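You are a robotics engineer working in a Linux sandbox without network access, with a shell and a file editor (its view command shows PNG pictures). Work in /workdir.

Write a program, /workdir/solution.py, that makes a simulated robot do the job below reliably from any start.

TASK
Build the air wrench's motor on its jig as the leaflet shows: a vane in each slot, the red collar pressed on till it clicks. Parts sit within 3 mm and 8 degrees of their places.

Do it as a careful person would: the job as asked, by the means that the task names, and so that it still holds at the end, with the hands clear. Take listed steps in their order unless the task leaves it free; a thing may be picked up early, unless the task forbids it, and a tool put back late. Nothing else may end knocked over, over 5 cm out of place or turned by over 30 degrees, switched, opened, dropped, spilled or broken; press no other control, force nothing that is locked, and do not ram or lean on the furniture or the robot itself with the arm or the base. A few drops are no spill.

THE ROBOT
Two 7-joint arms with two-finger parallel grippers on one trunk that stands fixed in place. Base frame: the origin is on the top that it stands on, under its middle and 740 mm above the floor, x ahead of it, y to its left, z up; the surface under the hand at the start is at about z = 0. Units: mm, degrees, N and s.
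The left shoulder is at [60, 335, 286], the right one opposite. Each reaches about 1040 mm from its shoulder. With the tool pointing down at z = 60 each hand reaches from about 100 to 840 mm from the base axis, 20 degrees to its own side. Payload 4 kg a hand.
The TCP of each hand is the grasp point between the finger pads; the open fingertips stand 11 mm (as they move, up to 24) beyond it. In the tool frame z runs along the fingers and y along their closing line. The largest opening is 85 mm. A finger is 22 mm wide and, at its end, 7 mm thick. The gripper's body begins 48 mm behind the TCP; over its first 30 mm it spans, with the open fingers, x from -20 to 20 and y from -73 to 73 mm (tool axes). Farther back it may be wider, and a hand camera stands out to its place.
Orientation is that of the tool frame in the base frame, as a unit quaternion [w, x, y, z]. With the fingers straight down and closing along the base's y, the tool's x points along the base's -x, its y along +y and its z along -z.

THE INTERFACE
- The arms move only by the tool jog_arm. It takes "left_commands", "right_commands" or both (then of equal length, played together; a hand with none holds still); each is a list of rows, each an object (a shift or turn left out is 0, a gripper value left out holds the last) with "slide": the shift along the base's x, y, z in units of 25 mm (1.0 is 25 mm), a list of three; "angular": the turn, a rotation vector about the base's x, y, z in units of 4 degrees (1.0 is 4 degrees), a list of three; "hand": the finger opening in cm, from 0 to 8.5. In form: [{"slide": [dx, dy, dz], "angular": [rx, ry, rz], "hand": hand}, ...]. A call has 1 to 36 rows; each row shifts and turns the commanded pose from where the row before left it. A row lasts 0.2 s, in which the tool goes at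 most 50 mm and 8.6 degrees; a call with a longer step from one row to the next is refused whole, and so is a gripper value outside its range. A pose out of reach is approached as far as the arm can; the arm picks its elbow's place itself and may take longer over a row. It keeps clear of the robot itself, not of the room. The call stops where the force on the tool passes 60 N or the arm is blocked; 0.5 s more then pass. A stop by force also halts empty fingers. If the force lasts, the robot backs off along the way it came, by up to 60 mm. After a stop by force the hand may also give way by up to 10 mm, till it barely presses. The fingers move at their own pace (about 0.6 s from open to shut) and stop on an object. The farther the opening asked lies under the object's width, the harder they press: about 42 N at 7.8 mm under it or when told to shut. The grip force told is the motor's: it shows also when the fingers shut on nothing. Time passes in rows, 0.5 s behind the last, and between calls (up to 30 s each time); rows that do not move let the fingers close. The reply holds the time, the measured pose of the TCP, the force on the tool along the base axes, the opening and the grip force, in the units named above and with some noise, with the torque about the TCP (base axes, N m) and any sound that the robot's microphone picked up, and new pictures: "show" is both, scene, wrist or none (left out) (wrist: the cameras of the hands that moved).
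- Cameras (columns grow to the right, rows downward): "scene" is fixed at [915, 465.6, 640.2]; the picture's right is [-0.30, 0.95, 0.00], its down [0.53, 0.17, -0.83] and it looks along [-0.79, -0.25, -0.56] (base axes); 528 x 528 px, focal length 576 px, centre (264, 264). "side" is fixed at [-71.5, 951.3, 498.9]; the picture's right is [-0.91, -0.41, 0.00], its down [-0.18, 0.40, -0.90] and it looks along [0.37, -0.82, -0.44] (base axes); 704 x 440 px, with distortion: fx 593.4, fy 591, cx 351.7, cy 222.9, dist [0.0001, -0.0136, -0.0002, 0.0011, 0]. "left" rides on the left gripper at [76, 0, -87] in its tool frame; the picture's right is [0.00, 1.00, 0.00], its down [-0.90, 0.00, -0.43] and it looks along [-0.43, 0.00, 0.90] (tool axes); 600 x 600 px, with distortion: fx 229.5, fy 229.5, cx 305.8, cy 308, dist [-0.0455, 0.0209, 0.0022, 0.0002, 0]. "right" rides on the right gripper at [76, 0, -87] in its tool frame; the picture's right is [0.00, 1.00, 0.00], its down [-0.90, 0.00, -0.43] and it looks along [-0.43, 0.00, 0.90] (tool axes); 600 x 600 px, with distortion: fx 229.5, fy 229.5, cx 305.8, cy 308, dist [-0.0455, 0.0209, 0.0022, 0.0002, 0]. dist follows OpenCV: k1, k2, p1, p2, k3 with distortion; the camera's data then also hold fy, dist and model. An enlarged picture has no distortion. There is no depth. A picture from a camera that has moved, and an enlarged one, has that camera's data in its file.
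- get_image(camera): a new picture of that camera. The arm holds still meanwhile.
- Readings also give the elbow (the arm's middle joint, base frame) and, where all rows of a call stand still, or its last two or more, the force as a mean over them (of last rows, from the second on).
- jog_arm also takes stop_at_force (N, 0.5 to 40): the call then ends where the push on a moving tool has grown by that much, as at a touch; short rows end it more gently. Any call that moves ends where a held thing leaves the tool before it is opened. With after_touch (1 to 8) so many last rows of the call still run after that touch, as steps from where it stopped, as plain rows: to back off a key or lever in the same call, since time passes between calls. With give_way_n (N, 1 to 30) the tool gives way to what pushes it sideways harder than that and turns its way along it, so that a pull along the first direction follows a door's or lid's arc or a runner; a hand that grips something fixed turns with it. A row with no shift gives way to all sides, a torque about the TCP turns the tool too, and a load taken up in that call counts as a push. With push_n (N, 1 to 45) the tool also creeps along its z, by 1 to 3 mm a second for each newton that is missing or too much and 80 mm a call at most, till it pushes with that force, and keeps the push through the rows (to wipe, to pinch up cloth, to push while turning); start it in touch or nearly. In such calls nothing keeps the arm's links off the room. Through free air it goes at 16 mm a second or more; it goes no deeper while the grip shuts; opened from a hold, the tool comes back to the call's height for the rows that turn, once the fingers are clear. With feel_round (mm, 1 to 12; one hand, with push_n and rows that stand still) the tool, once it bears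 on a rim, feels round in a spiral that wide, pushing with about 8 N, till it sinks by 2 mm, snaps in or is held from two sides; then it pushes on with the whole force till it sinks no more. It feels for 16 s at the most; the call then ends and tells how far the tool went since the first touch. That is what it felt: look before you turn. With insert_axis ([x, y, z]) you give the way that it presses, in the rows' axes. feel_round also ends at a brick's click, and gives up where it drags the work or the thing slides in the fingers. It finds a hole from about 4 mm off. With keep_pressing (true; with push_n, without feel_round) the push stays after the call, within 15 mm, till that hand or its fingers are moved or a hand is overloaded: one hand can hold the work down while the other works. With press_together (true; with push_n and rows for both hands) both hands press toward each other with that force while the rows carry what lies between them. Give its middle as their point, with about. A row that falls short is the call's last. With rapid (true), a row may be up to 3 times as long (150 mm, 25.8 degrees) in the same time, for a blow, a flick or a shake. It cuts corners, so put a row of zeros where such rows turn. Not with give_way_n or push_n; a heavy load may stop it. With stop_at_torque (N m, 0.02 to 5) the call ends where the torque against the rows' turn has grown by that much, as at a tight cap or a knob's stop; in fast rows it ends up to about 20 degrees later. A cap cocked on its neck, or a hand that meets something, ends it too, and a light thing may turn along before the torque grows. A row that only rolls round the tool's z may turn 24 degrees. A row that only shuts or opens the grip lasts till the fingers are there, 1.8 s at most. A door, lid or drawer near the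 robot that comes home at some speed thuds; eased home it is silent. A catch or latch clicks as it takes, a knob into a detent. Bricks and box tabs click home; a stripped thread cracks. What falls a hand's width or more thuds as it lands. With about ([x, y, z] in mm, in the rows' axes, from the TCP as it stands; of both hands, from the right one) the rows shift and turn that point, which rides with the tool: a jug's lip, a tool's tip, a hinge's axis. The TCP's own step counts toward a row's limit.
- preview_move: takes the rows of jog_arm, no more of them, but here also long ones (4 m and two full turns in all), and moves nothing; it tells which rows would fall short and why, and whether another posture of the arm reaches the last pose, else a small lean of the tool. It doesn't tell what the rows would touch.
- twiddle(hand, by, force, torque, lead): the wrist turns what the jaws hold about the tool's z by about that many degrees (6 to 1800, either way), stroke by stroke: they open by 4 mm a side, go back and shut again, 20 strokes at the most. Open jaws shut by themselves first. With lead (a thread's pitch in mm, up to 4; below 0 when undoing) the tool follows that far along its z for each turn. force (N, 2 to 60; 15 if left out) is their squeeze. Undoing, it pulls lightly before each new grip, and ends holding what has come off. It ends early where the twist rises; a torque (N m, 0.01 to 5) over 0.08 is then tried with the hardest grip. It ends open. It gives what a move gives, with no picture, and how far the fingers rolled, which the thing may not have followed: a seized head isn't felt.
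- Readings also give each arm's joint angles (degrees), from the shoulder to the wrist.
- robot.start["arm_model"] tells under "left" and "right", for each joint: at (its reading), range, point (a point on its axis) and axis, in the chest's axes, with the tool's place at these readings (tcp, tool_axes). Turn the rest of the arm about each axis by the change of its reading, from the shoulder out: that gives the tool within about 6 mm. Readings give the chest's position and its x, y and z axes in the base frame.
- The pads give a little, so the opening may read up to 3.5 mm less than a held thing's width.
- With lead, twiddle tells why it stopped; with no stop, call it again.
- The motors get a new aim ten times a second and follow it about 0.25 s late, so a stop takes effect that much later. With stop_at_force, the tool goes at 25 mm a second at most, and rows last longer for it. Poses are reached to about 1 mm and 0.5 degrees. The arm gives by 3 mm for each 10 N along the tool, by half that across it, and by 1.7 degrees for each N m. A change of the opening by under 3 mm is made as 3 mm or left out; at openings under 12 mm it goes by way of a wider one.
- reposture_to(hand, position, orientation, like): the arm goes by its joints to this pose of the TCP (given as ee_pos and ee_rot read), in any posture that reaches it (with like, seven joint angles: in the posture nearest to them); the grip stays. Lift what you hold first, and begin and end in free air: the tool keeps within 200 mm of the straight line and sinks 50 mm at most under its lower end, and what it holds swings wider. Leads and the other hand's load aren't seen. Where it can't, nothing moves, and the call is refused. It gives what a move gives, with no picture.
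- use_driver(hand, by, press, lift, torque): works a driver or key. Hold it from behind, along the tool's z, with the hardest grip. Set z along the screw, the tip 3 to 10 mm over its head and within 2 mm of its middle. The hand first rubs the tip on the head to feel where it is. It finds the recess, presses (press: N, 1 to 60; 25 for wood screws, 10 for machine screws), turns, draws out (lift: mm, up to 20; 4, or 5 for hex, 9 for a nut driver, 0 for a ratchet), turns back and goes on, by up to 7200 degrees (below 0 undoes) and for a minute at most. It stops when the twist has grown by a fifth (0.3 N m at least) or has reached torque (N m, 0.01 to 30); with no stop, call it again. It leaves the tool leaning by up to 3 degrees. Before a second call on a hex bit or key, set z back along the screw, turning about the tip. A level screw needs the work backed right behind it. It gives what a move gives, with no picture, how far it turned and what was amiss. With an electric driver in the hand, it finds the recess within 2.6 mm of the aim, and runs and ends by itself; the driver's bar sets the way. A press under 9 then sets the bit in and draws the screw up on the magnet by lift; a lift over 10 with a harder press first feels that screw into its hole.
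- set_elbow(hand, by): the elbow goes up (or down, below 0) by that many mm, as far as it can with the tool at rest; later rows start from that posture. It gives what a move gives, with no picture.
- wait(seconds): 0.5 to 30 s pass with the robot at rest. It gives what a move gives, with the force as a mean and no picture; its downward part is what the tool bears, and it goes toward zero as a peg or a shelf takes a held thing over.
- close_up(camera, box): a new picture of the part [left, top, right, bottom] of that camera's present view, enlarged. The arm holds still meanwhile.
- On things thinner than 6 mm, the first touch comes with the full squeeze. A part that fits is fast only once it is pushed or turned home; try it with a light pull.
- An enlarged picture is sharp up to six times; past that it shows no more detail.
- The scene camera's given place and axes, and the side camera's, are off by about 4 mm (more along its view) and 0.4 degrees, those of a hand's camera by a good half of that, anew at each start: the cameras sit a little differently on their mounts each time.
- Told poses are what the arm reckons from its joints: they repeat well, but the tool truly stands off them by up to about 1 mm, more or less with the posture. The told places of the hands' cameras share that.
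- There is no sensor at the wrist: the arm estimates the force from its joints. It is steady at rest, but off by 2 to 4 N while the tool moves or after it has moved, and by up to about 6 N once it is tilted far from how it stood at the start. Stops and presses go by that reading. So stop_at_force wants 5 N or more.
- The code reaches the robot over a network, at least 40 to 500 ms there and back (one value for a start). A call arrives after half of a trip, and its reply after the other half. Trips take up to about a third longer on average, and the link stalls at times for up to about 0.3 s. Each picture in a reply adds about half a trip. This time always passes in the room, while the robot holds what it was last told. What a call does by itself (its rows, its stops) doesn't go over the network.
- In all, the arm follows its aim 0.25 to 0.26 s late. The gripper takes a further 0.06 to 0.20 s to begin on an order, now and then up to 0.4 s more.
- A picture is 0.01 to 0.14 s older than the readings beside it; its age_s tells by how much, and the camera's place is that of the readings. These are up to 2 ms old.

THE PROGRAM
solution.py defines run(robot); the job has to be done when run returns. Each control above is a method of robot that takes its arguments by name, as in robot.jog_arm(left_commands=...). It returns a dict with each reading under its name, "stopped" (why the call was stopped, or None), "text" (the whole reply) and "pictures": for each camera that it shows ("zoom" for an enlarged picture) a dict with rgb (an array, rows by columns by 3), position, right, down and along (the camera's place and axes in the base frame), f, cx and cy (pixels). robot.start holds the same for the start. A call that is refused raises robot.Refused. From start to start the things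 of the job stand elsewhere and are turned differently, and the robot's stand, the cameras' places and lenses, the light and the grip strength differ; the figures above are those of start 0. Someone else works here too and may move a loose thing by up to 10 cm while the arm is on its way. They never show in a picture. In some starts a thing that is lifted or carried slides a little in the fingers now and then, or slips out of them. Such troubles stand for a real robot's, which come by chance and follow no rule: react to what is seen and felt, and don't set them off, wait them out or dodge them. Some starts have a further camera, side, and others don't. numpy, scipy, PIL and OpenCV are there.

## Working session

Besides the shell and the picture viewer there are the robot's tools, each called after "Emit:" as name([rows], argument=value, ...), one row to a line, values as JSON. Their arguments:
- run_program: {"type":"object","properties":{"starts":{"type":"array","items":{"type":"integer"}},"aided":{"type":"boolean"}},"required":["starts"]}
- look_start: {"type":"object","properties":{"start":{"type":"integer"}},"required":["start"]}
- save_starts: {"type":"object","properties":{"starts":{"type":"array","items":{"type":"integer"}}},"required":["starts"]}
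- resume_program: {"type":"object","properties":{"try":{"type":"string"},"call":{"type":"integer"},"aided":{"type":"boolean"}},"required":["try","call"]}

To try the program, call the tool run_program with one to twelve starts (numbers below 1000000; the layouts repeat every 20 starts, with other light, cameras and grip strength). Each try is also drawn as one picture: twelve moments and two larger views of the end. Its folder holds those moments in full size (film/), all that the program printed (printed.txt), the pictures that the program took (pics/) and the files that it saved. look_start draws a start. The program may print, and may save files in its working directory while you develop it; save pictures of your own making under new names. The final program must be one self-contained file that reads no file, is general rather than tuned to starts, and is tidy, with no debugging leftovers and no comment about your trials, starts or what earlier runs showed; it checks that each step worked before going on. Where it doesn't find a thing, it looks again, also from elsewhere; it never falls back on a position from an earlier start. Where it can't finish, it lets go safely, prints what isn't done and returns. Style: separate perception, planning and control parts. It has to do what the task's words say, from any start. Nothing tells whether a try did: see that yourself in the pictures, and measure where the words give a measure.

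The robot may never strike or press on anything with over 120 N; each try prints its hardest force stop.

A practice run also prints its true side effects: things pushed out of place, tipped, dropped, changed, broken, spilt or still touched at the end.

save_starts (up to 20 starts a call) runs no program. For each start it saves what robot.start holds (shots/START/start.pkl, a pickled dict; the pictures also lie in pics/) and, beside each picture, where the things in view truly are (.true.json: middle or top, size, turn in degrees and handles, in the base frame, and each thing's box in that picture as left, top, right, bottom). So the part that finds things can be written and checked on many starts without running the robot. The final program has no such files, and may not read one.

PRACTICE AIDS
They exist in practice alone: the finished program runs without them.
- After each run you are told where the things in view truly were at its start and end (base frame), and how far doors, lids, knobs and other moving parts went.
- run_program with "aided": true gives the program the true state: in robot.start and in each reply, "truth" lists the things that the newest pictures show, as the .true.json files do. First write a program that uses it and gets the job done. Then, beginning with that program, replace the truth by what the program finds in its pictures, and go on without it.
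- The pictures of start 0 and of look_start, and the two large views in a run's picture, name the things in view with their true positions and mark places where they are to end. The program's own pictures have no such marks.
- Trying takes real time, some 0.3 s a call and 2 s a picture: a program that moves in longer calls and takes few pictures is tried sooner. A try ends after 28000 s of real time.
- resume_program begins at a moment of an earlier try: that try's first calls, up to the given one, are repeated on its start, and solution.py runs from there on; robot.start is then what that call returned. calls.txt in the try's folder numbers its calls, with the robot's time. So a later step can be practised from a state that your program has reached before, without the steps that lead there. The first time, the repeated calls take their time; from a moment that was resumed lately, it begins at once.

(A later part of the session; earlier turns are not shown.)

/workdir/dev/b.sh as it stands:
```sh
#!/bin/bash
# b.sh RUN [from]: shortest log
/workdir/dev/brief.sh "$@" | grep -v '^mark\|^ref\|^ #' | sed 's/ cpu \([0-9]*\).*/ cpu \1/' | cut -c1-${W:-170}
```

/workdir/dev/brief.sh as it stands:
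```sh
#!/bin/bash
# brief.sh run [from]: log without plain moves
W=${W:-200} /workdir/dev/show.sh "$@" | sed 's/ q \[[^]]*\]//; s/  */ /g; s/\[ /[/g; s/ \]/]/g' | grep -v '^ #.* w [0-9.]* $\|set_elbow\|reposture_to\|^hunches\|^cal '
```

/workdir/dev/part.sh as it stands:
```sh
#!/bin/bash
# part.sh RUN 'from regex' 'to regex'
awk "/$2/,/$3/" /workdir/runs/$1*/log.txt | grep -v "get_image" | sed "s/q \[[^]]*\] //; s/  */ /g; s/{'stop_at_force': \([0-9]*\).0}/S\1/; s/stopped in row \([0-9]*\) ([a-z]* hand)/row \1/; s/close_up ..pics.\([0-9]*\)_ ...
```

Emit:
run_program(starts=[14,16,18,19], aided=true)

```text
start 14: the program ran to its end; ended at 628 s after 468 calls; force stops 0; side effects: none; picture: runs/056_start14/film.png
truly, at the start (base frame, mm): long dowel middle [315.0, 160.0, 54.0], turned -90.0 degrees; bronze end plate middle [159.0, 164.0, 8.0], turned -140.0 degrees; slotted rotor middle [100.0, 12.0, 40.0], turned -116.0 degrees; motor cylinder middle [361.0, -34.0, 24.0], turned -47.0 degrees; fibre vane middle [200.0, -110.0, 30.0], turned -90.0 degrees; fibre vane middle [200.0, -140.0, 30.0], turned -90.0 degrees; fibre vane middle [200.0, -170.0, 30.0], turned -90.0 degrees; fibre vane middle [200.0, -200.0, 30.0], turned -90.0 degrees; fibre vane middle [200.0, -230.0, 30.0], turned -90.0 degrees; fibre vane middle [200.0, -260.0, 30.0], turned -90.0 degrees; alloy end plate middle [150.0, 54.0, 6.0], turned -96.0 degrees; rotor bearing middle [105.0, -214.0, 4.0], turned 165.0 degrees; snap collar middle [383.0, -325.0, 5.0], turned 45.0 degrees; leaflet middle [532.0, -81.0, 133.0], turned -88.0 degrees; tool oil tin middle [607.0, -550.0, 55.0], turned -76.0 degrees
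truly, at the end (base frame, mm): long dowel middle [268.0, 10.0, 60.0], turned -89.0 degrees; bronze end plate middle [245.0, 10.0, 38.0], turned -90.0 degrees; slotted rotor middle [245.0, 10.0, 73.0], turned -150.0 degrees; motor cylinder middle [245.0, 10.0, 66.0], turned -91.0 degrees; fibre vane middle [235.0, 15.0, 67.0], turned -30.0 degrees; fibre vane middle [234.0, 4.0, 67.0], turned -150.0 degrees; fibre vane middle [245.0, 22.0, 67.0], turned -90.0 degrees; fibre vane middle [245.0, -2.0, 67.0], turned -89.0 degrees; fibre vane middle [255.0, 15.0, 67.0], turned 32.0 degrees; fibre vane middle [255.0, 3.0, 67.0], turned -30.0 degrees; alloy end plate middle [245.0, 10.0, 95.0], turned -90.0 degrees; rotor bearing middle [245.0, 10.0, 97.0], turned 180.0 degrees; snap collar middle [245.0, 10.0, 106.0], turned 105.0 degrees
vane: it slipped out of the fingers
The motor is built.

start 16: the program ran to its end; ended at 848 s after 518 calls; force stops 0; side effects: none; picture: runs/056_start16/film.png
truly, at the start (base frame, mm): long dowel middle [315.0, 160.0, 54.0], turned -90.0 degrees; bronze end plate middle [29.0, -106.0, 8.0], turned -81.0 degrees; slotted rotor middle [244.0, 307.0, 40.0], turned 84.0 degrees; motor cylinder middle [217.0, 146.0, 24.0], turned 70.0 degrees; fibre vane middle [200.0, -110.0, 30.0], turned -90.0 degrees; fibre vane middle [200.0, -140.0, 30.0], turned -90.0 degrees; fibre vane middle [200.0, -170.0, 30.0], turned -90.0 degrees; fibre vane middle [200.0, -200.0, 30.0], turned -90.0 degrees; fibre vane middle [200.0, -230.0, 30.0], turned -90.0 degrees; fibre vane middle [200.0, -260.0, 30.0], turned -90.0 degrees; alloy end plate middle [111.0, 43.0, 6.0], turned 133.0 degrees; rotor bearing middle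 [135.0, -220.0, 4.0], turned 144.0 degrees; snap collar middle [391.0, -255.0, 5.0], turned 24.0 degrees; leaflet middle [500.0, 42.0, 133.0], turned -96.0 degrees; tool oil tin middle [607.0, -550.0, 55.0], turned -76.0 degrees
truly, at the end (base frame, mm): long dowel middle [268.0, 9.0, 60.0], turned -88.0 degrees; bronze end plate middle [245.0, 10.0, 38.0], turned -90.0 degrees; slotted rotor middle [245.0, 10.0, 73.0], turned 90.0 degrees; motor cylinder middle [245.0, 10.0, 66.0], turned -91.0 degrees; fibre vane middle [235.0, 16.0, 67.0], turned -29.0 degrees; fibre vane middle [235.0, 4.0, 67.0], turned -150.0 degrees; fibre vane middle [245.0, 22.0, 67.0], turned -90.0 degrees; fibre vane middle [245.0, -2.0, 67.0], turned -90.0 degrees; alloy end plate middle [245.0, 10.0, 95.0], turned -91.0 degrees; rotor bearing middle [245.0, 10.0, 97.0], turned 172.0 degrees; snap collar middle [245.0, 10.0, 106.0], turned 25.0 degrees
vane: it slipped out of the fingers
bearing: the fingers didn't close on it
bearing: the fingers didn't close on it
The motor is built.

start 18: the program ran to its end; ended at 1348 s after 961 calls; force stops 0; side effects: none; picture: runs/056_start18/film.png
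truly, at the start (base frame, mm): long dowel middle [365.0, 310.0, 54.0], turned -90.0 degrees; bronze end plate middle [280.0, 293.0, 8.0], turned 109.0 degrees; slotted rotor middle [444.0, 400.0, 16.0], turned 88.0 degrees; motor cylinder middle [61.0, 222.0, 24.0], turned 8.0 degrees; fibre vane middle [250.0, 40.0, 30.0], turned -90.0 degrees; fibre vane middle [250.0, 10.0, 30.0], turned -90.0 degrees; fibre vane middle [250.0, -20.0, 30.0], turned -90.0 degrees; fibre vane middle [250.0, -50.0, 30.0], turned -90.0 degrees; fibre vane middle [250.0, -80.0, 30.0], turned -90.0 degrees; fibre vane middle [250.0, -110.0, 30.0], turned -90.0 degrees; alloy end plate middle [112.0, 109.0, 6.0], turned 25.0 degrees; rotor bearing middle [393.0, 225.0, 4.0], turned 118.0 degrees; snap collar middle [412.0, 176.0, 5.0], turned -149.0 degrees; leaflet middle [585.0, 226.0, 133.0], turned -96.0 degrees
truly, at the end (base frame, mm): long dowel middle [318.0, 161.0, 60.0], turned 12.0 degrees; bronze end plate middle [295.0, 160.0, 38.0], turned -90.0 degrees; slotted rotor middle [296.0, 160.0, 73.0], turned -29.0 degrees; motor cylinder middle [296.0, 160.0, 66.0], turned -89.0 degrees; fibre vane middle [285.0, 166.0, 67.0], turned -28.0 degrees; fibre vane middle [285.0, 154.0, 67.0], turned 28.0 degrees; fibre vane middle [296.0, 171.0, 67.0], turned 91.0 degrees; fibre vane middle [296.0, 149.0, 67.0], turned 90.0 degrees; fibre vane middle [306.0, 166.0, 67.0], turned -150.0 degrees; fibre vane middle [305.0, 154.0, 67.0], turned 150.0 degrees; alloy end plate middle [296.0, 159.0, 95.0], turned -86.0 degrees; rotor bearing middle [296.0, 159.0, 97.0], turned 134.0 degrees; snap collar middle [296.0, 160.0, 106.0], turned -134.0 degrees
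dowel: it slipped out of the fingers
rotor: it isn't where it was
rotor: the fingers didn't close on it
rotor: the fingers didn't close on it
rotor: the fingers didn't close on it
rotor: there is no way to take it
rotor: it is turned another way
vane: it slipped out of the fingers
vane: it slipped out of the fingers
The motor is built.

start 19: the program ran to its end; ended at 688 s after 468 calls; force stops 0; side effects: none; picture: runs/056_start19/film.png
truly, at the start (base frame, mm): long dowel middle [315.0, 160.0, 54.0], turned -90.0 degrees; bronze end plate middle [125.0, -11.0, 8.0], turned 171.0 degrees; slotted rotor middle [240.0, -64.0, 40.0], turned -62.0 degrees; motor cylinder middle [28.0, 193.0, 24.0], turned 71.0 degrees; fibre vane middle [200.0, -110.0, 30.0], turned -90.0 degrees; fibre vane middle [200.0, -140.0, 30.0], turned -90.0 degrees; fibre vane middle [200.0, -170.0, 30.0], turned -90.0 degrees; fibre vane middle [200.0, -200.0, 30.0], turned -90.0 degrees; fibre vane middle [200.0, -230.0, 30.0], turned -90.0 degrees; fibre vane middle [200.0, -260.0, 30.0], turned -90.0 degrees; alloy end plate middle [311.0, -145.0, 6.0], turned -100.0 degrees; rotor bearing middle [351.0, -22.0, 4.0], turned 93.0 degrees; snap collar middle [304.0, -373.0, 5.0], turned 90.0 degrees; leaflet middle [540.0, -107.0, 133.0], turned -88.0 degrees; tool oil tin middle [607.0, -550.0, 55.0], turned -76.0 degrees
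truly, at the end (base frame, mm): long dowel middle [268.0, 10.0, 60.0], turned -90.0 degrees; bronze end plate middle [245.0, 10.0, 38.0], turned -89.0 degrees; slotted rotor middle [245.0, 10.0, 73.0], turned -30.0 degrees; motor cylinder middle [246.0, 10.0, 66.0], turned -88.0 degrees; fibre vane middle [236.0, 15.0, 67.0], turned -29.0 degrees; fibre vane middle [234.0, 3.0, 67.0], turned -150.0 degrees; fibre vane middle [245.0, 21.0, 67.0], turned -90.0 degrees; fibre vane middle [246.0, -3.0, 67.0], turned -89.0 degrees; fibre vane middle [255.0, 16.0, 67.0], turned 30.0 degrees; fibre vane middle [255.0, 4.0, 67.0], turned -31.0 degrees; alloy end plate middle [246.0, 10.0, 95.0], turned -90.0 degrees; rotor bearing middle [246.0, 10.0, 97.0], turned 77.0 degrees; snap collar middle [245.0, 10.0, 106.0], turned 151.0 degrees
cylinder: it isn't where it was
The motor is built.
```

```bash
cd /workdir; grep '^== ' runs/056_start16/log.txt | tail -6 | cut -c1-420; dev/b.sh 056_start16 | sed -n '/== bearing/,$p' | cut -c1-200 | head -40
```

```text
== vane -30 @351 cpu 27 dow(22,-1,60 y2 t1) bro(-1,-0,38 y0 t0) rot(-1,-0,73 y-180 t0) cyl(-1,-1,66 y-1 t0) van(-11,6,67 y62 t0) van(-11,-6,67 y-60 t0) van(-1,12,67 y0 t0) van(-1,-11,67 y0 t0) van(9,5,67 y120 t0)
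== alloy end plate 0.0 @377 cpu 29 dow(22,-1,60 y2 t1) bro(-1,-0,38 y0 t0) rot(-1,-0,73 y-180 t0) cyl(-1,-1,66 y-1 t0) van(-11,6,67 y62 t0) van(-11,-6,67 y-60 t0) van(-1,12,67 y0 t0) van(-1,-11,67 y0 t0) van(9,5,67 y120 t0) van(10,-6,67 y62 t0)
== bearing 0.0 @406 cpu 32 dow(22,-1,60 y2 t1) bro(-1,-0,38 y0 t0) rot(-1,-1,73 y-180 t0) cyl(-1,-1,66 y-1 t0) van(-11,6,67 y62 t0) van(-11,-6,67 y-60 t0) van(-1,12,67 y0 t0) van(-1,-12,67 y0 t0) van(9,5,67 y120 t0) van(10,-6,67 y62 t0) all(-1,-1,95 y0 t0)
== bearing 0.0 @415 cpu 33 dow(22,-1,60 y2 t1) bro(-1,-0,38 y0 t0) rot(-1,-1,73 y-180 t0) cyl(-1,-1,66 y-1 t0) van(-11,6,67 y62 t0) van(-11,-6,67 y-60 t0) van(-1,12,67 y0 t0) van(-1,-12,67 y0 t0) van(9,5,67 y120 t0) van(10,-6,67 y62 t0) all(-1,-1,95 y0 t0)
== bearing 0.0 @429 cpu 34 dow(22,-1,60 y2 t1) bro(-1,-0,38 y0 t0) rot(-1,-1,73 y-180 t0) cyl(-1,-1,66 y-1 t0) van(-11,6,67 y62 t0) van(-11,-6,67 y-60 t0) van(-1,12,67 y0 t0) van(-1,-12,67 y0 t0) van(9,5,67 y120 t0) van(10,-6,67 y62 t0) all(-1,-1,95 y0 t0)
== collar 0.0 @481 cpu 45 dow(22,-1,60 y2 t1) bro(-1,-0,38 y0 t0) rot(-1,-0,73 y-180 t0) cyl(-1,-0,66 y-1 t0) van(-11,6,67 y61 t0) van(-11,-6,67 y-60 t0) van(-1,12,67 y0 t0) van(-1,-12,67 y0 t0) van(9,5,67 y120 t0) van(10,-6,67 y62 t0) all(-1,-0,95 y-1 t0) bea(-1,-0,97 y-98 t0)
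== bearing 0.0 @406 cpu 32
plan left 13.7 lean 20 20 width 28 42.0 goal [245.56 10.17 99.4] 0
confirm [135.37 -219.71 0.] 0.0 was [135.63 -218.53 0.] 0.0 fit 0.93 colours 1.0
SETBACK the fingers didn't close on it
== bearing 0.0 @415 cpu 33
recognise bearing 0.78 [135.07 -211.28 0.] [134.05 -212.21 0.] 0 fit 1.0 colours 1.0
suspects []
plan left 13.9 lean 20 20 width 28 42.0 goal [245.56 10.17 99.4] 0
confirm [133.62 -212.16 0.] 0.0 was [134.05 -212.21 0.] 0.0 fit 0.93 colours 1.0
SETBACK the fingers didn't close on it
== bearing 0.0 @429 cpu 34
suspects [('beari',[145.0,-235.0,0.0])]
inspect bearing [145.04 -234.72 0.] -> [144.47 -234.15 4.] axis [0. 0. 1.] fit 1.0 true ([-1.5,0.1,0.0],0)
plan left 14.1 lean 10 10 width 28 42.0 goal [245.56 10.17 99.4] 0
confirm [144.62 -234.22 0.] 0.0 was [144.47 -234.15 0.] 0.0 fit 0.99 colours 1.0
hold [5.15 0.09 28.72] moved [-1.01 0.09 1.08] [0.07 1. 0.] fit 0.95 true ([-0.5,0.4,-0.6],0) tilt 0.98
lowered [245.63 9.94 106.12] [245.59 9.57 99.4]
touch 13.32
pressed -0.48 False
seat [0.17 0.32 0.] [0. 0. 0.] fit 0.98 colours 0.88
== collar 0.0 @481 cpu 45
plan left 6.3 lean 0 0 width 22 36.0 goal [245.56 10.17 101.] 0
confirm [392.68 -254.37 0.] 0.0 was [391.65 -255.27 0.] 0.0 fit 0.97 colours 1.0
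hold [0.03 0.28 26.89] moved [0.07 0.28 -0.21] [0.12 0.73 -0.] fit 0.96 true ([-1.5,0.3,0.4],0) tilt 0.74
lowered [246.05 9.85 103.11] [245.81 10.14 101.]
touch 1.02
pressed -0.48 True
seat [-0.19 0.18 0.] [0. 0. 0.] fit 0.92 colours 0.98
```

View /workdir/runs/056_start16/film.png

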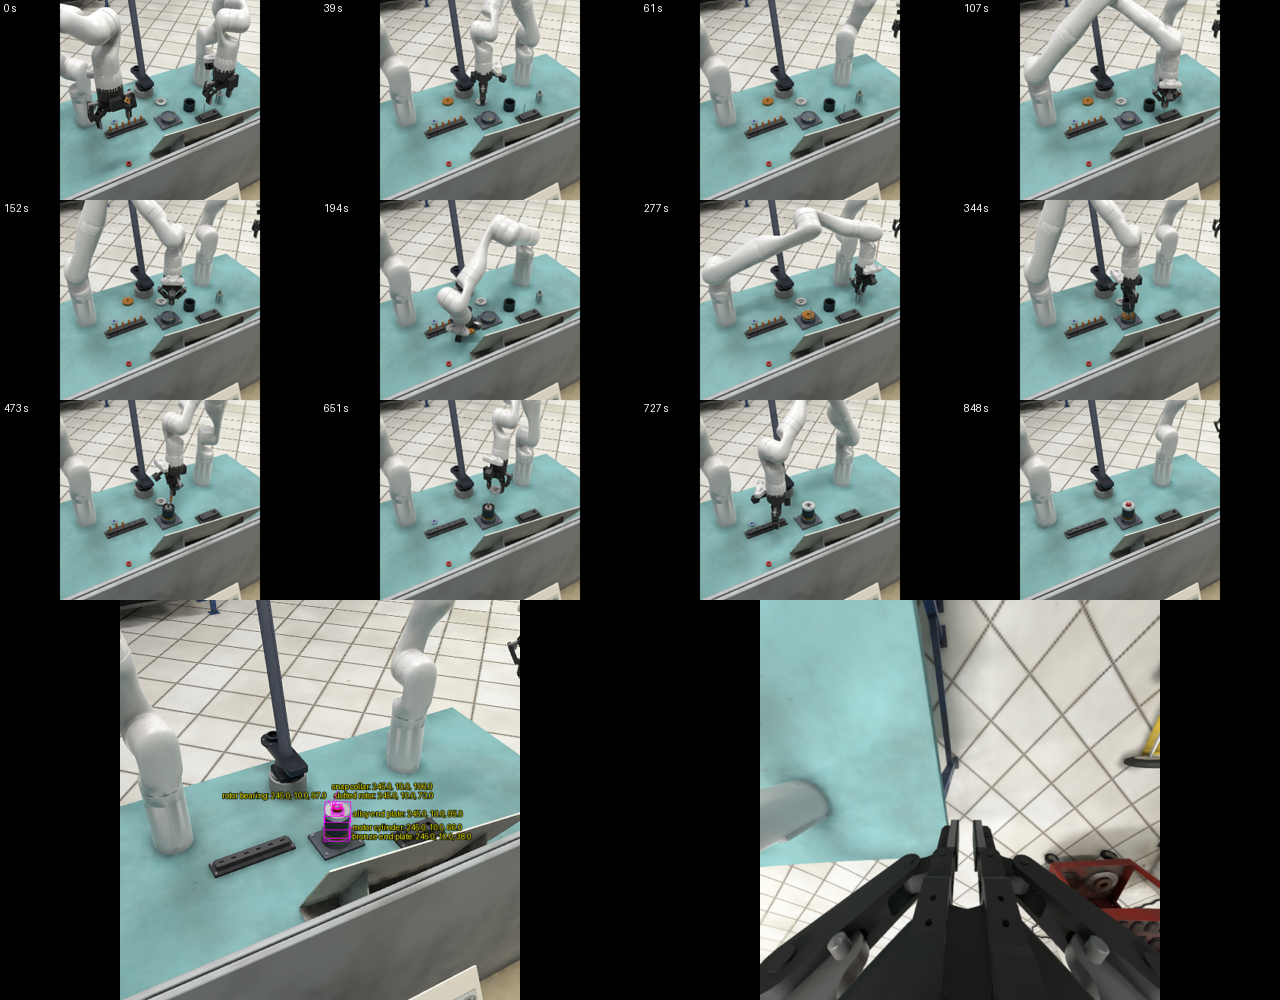

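```bash
cd /workdir && W=200 dev/part.sh 056_start16 '== bearing 0.0 @406' '== bearing 0.0 @429' | cut -c1-160 | grep -v 'preview' | head -40; dev/b.sh 056_start18 | sed -n '/== rotor/,/== cylinder/p' | cut -c1-170 | head -70
```

```text
== bearing 0.0 @406 cpu 32 dow(22,-1,60 y2 t1) bro(-1,-0,38 y0 t0) rot(-1,-1,73 y-180 t0) cyl(-1,-1,66 y-1 t0) van(-11,6,67 y62 t0) van(-11,-6,67 y-60 t0) van(-
plan left 13.7 lean 20 20 width 28 42.0 goal [245.56 10.17 99.4 ] 0
 #408 t676.3 l n16 4.2 [137.7, -218.5, 148.6] F [2.0, 0.2, 2.2] g 0.1 w 41.6 
 #409 t677.7 l n3 [137.7, -218.5, 47.0] F [1.0, 1.9, 1.6] g 0.2 w 41.6 
 #411 pic 459
confirm [ 135.37 -219.71 0. ] 0.0 was [ 135.63 -218.53 0. ] 0.0 fit 0.93 colours 1.0
 #412 t680.2 l n4 [137.8, -219.7, 39.6] F [-0.1, 0.6, 2.8] g 0.1 w 41.6 
 #413 t682.1 l n5 S7 [137.7, -219.4, 30.1] F [0.4, -1.1, 2.7] g 0.0 w 41.6 
 #414 t683.7 l n1 0.0 [138.8, -221.1, 33.6] F [2.7, 0.1, 8.3] g 22.3 w 0.0 
 #415 t685.4 l n1 4.2 [138.7, -221.1, 33.9] F [-0.3, -0.9, 2.5] g 0.0 w 42.4 
SETBACK the fingers didn't close on it
== bearing 0.0 @415 cpu 33 dow(22,-1,60 y2 t1) bro(-1,-0,38 y0 t0) rot(-1,-1,73 y-180 t0) cyl(-1,-1,66 y-1 t0) van(-11,6,67 y62 t0) van(-11,-6,67 y-60 t0) van(-
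 #417 t688.1 l n8 [165.5, -219.4, 210.8] F [-0.3, 0.5, -0.3] g 0.1 w 42.4 
 #418 t690.0 l n1 8.5 [165.2, -219.4, 210.4] F [-0.3, 0.6, -0.2] g 0.1 w 85.2 
hunches [('beari', 0.78, 135.0, -211.0)]
 #420 pic 469
recognise bearing 0.78 [ 135.07 -211.28 0. ] [ 134.05 -212.21 0. ] 0 fit 1.0 colours 1.0
suspects []
plan left 13.9 lean 20 20 width 28 42.0 goal [245.56 10.17 99.4 ] 0
 #422 t693.6 l n5 4.2 [135.7, -211.2, 142.6] F [-1.4, 1.4, 2.0] g 0.0 w 42.0 
 #423 t695.0 l n3 [135.5, -211.3, 47.3] F [-0.2, 0.7, 1.2] g 0.0 w 42.0 
 #425 pic 474
confirm [ 133.62 -212.16 0. ] 0.0 was [ 134.05 -212.21 0. ] 0.0 fit 0.93 colours 1.0
 #426 t697.5 l n4 [135.8, -211.2, 39.3] F [-0.3, 0.4, 3.3] g 0.0 w 42.0 
 #427 t699.4 l n5 S7 [135.9, -211.3, 29.3] F [-1.6, 0.2, 3.1] g 0.1 w 42.0 
 #428 t700.8 l n1 0.0 [135.9, -212.2, 33.7] F [2.1, 2.0, 9.9] g 25.1 w 0.0 
 #429 t702.6 l n1 4.2 [135.7, -212.1, 34.0] F [1.0, 1.0, 1.3] g 0.1 w 42.4 
SETBACK the fingers didn't close on it
== bearing 0.0 @429 cpu 34 dow(22,-1,60 y2 t1) bro(-1,-0,38 y0 t0) rot(-1,-1,73 y-180 t0) cyl(-1,-1,66 y-1 t0) van(-11,6,67 y62 t0) van(-11,-6,67 y-60 t0) van(-
== rotor 30 @187 cpu 34
plan left 35.2 lean 10 10 width 33.0 47.0 goal [354.31 -5.95 16.5] 90
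put down [354.89 -5.8 16.5] 90 lean 10
lowered [354.57 -6.53 17.63] [354.89 -5.8 16.5]
== rotor 30 @205 cpu 35
recognise rotor 0.38 [370.92 -37.47 0.] [365.79 -27.66 0.] -5 fit 0.25 colours 0.37
recognise rotor 0.12 [286.92 92.53 0.] [286.63 95.33 0.] 0 fit 0.21 colours 0.18
suspects [('rotor',[373.0,-40.0,-0.0])]
inspect rotor [373.03 -39.77 -0.] -> [370.84 -33.37 16.5] axis [-0.46 0.89 -0.] fit 0.43 true ([5.2,-7.6,-0.5],90)
plan left 6.0 lean 45 45 width 33.0 47.0 goal [374.87 -40.46 0.] 0
put down [374.94 -40.5 0.01] 0 lean 45
lowered [375.24 -40.19 9.93] [374.94 -40.5 0.01]
== rotor 30 @234 cpu 42
plan left 0.4 lean 0 0 width 12 26.0 goal [294.99 159.59 33.] 0
confirm [375.62 -40.78 0.01] 55.34 was [374.94 -40.5 0.01] 59.96 fit 0.39 colours 0.61
SETBACK it isn't where it was
== rotor 30 @239 cpu 43
suspects [('rotor',[370.0,-30.0,-0.0])]
inspect rotor [369.78 -29.84 -0.] -> [378.53 -52.86 86.54] axis [0.24 -0.47 0.85] fit 0.23 true ([-2.5,12.9,-46.5],180)
recognise rotor 0.57 [375.46 -40.34 0.] [375.55 -40.74 0.] -4 fit 0.37 colours 0.51
recognise rotor 0.13 [291.46 85.66 0.] [299.86 90.72 0.] 3 fit 0.13 colours 0.0
suspects [('rotor',[369.0,-30.0,-0.0])]
recognise rotor 0.56 [373.66 -37.54 0.] [375.64 -40.95 0.] -18 fit 0.34 colours 0.44
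recognise rotor 0.15 [283.66 -121.54 0.] [282.25 -117.23 0.] -20 fit 0.25 colours 0.11
suspects [('rotor',[361.0,-19.0,-0.0])]
recognise rotor 0.56 [373.42 -43.35 0.] [375.72 -40.3 0.] -18 fit 0.31 colours 0.4
recognise rotor 0.14 [353.42 112.65 0.] [346.98 118.36 0.] 5 fit 0.29 colours 0.04
suspects [('rotor',[357.0,-69.0,0.0])]
inspect rotor [356.53 -69.06 0.] -> [380.91 -42.66 71.62] axis [-0.41 0.43 -0.8] fit 0.14 true ([-4.9,2.7,-31.6],180)
recognise rotor 0.16 [319.6 -455.39 0.] [326.2 -464.4 0.] 4 fit 0.07 colours 0.12
recognise rotor 0.1 [279.6 -149.39 0.] [282.31 -143.95 0.] -5 fit 0.27 colours 0.04
suspects [('rotor',[360.0,29.0,0.0]),('rotor',[288.0,-502.0,-0.0])]
inspect rotor [360.38 29.33 0.] -> [326.83 145.37 21.71] axis [0.13 0.97 0.2] fit -0.01 true ([49.2,-185.4,18.3],180)
recognise rotor 0.27 [122.68 61.82 0.] [119.65 56.38 0.] 7 fit 0.26 colours 0.22
recognise rotor 0.17 [-41.32 -158.18 0.] [-48.6 -145.46 0.] -32 fit 0.04 colours 0.13
suspects [('rotor',[436.0,-15.0,-0.0])]
inspect rotor [436.35 -15.17 -0.] -> [372.37 -46.71 80.34] axis [0.1 0.13 -0.99] fit 0.34 true ([3.6,6.7,-40.3],180)
plan left 32.3 lean 45 35 width 33.0 47.0 goal [340.21 -60.44 16.5] 90
SETBACK the fingers didn't close on it
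== rotor 30 @314 cpu 77
suspects [('rotor',[372.0,-27.0,-0.0])]
inspect rotor [371.88 -26.88 -0.] -> [380.24 -54.81 90.47] axis [0.26 -0.47 0.85] fit 0.18 true ([-4.2,14.8,-50.5],180)
recognise rotor 0.57 [375.14 -39.56 0.] [375.68 -40.72 0.] -3 fit 0.4 colours 0.52
recognise rotor 0.17 [169.14 76.44 0.] [169.84 75.2 0.] 6 fit 0.2 colours 0.2
suspects [('rotor',[372.0,-27.0,0.0])]
recognise rotor 0.57 [373.21 -38.39 0.] [375.63 -40.89 0.] -18 fit 0.29 colours 0.43
recognise rotor 0.14 [283.21 -122.39 0.] [282.69 -116.81 0.] 8 fit 0.22 colours 0.11
suspects [('rotor',[361.0,-18.0,0.0])]
recognise rotor 0.54 [374.83 -44.06 0.] [375.73 -40.05 0.] 10 fit 0.33 colours 0.38
recognise rotor 0.14 [338.83 101.94 0.] [337.08 111.76 0.] 1 fit 0.27 colours 0.07
suspects [('rotor',[356.0,-69.0,0.0])]
inspect rotor [356.41 -69.45 0.] -> [385.85 -45.23 76.09] axis [-0.42 0.43 -0.8] fit 0.08 true ([-9.8,5.2,-36.1],180)
recognise rotor 0.16 [324.33 -457.47 0.] [328.03 -463.83 0.] 6 fit 0.04 colours 0.13
recognise rotor 0.1 [286.33 -443.47 0.] [293.13 -452.38 0.] -13 fit 0.08 colours 0.17
suspects [('rotor',[361.0,29.0,-0.0]),('rotor',[290.0,-502.0,-0.0])]
inspect rotor [361.08 28.83 -0.] -> [313.33 121.33 34.48] axis [-0.58 -0.29 0.77] fit -0.01 true ([62.7,-161.3,5.5],180)
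recognise rotor 0.28 [122.38 62.72 0.] [119.95 56.3 0.] 6 fit 0.28 colours 0.22
recognise rotor 0.17 [-41.62 -163.28 0.] [-47.54 -175.41 0.] 3 fit 0.02 colours 0.14
suspects [('rotor',[436.0,-16.0,-0.0])]
inspect rotor [436.28 -16.08 -0.] -> [372.53 -45.74 82.1] axis [0.17 0.01 -0.98] fit 0.34 true ([3.5,5.7,-42.1],180)
plan left 33.5 lean 45 35 width 33.0 47.0 goal [340.24 -20.44 16.5] 90
SETBACK the fingers didn't close on it
== rotor 30 @389 cpu 110
suspects [('rotor',[373.0,-29.0,0.0])]
inspect rotor [372.68 -28.73 0.] -> [377.31 -42.96 75.99] axis [-0.23 0.41 -0.88] fit 0.16 true ([-1.3,3.0,-36.0],180)
recognise rotor 0.56 [374.83 -40.57 0.] [375.68 -40.78 0.] -3 fit 0.4 colours 0.52
recognise rotor 0.16 [288.83 83.43 0.] [289.23 90.37 0.] 4 fit 0.24 colours 0.15
suspects [('rotor',[373.0,-28.0,0.0])]
recognise rotor 0.56 [373.26 -37.94 0.] [375.5 -40.96 0.] -18 fit 0.29 colours 0.44
recognise rotor 0.15 [283.26 -121.94 0.] [282.43 -116.8 0.] 11 fit 0.27 colours 0.1
```

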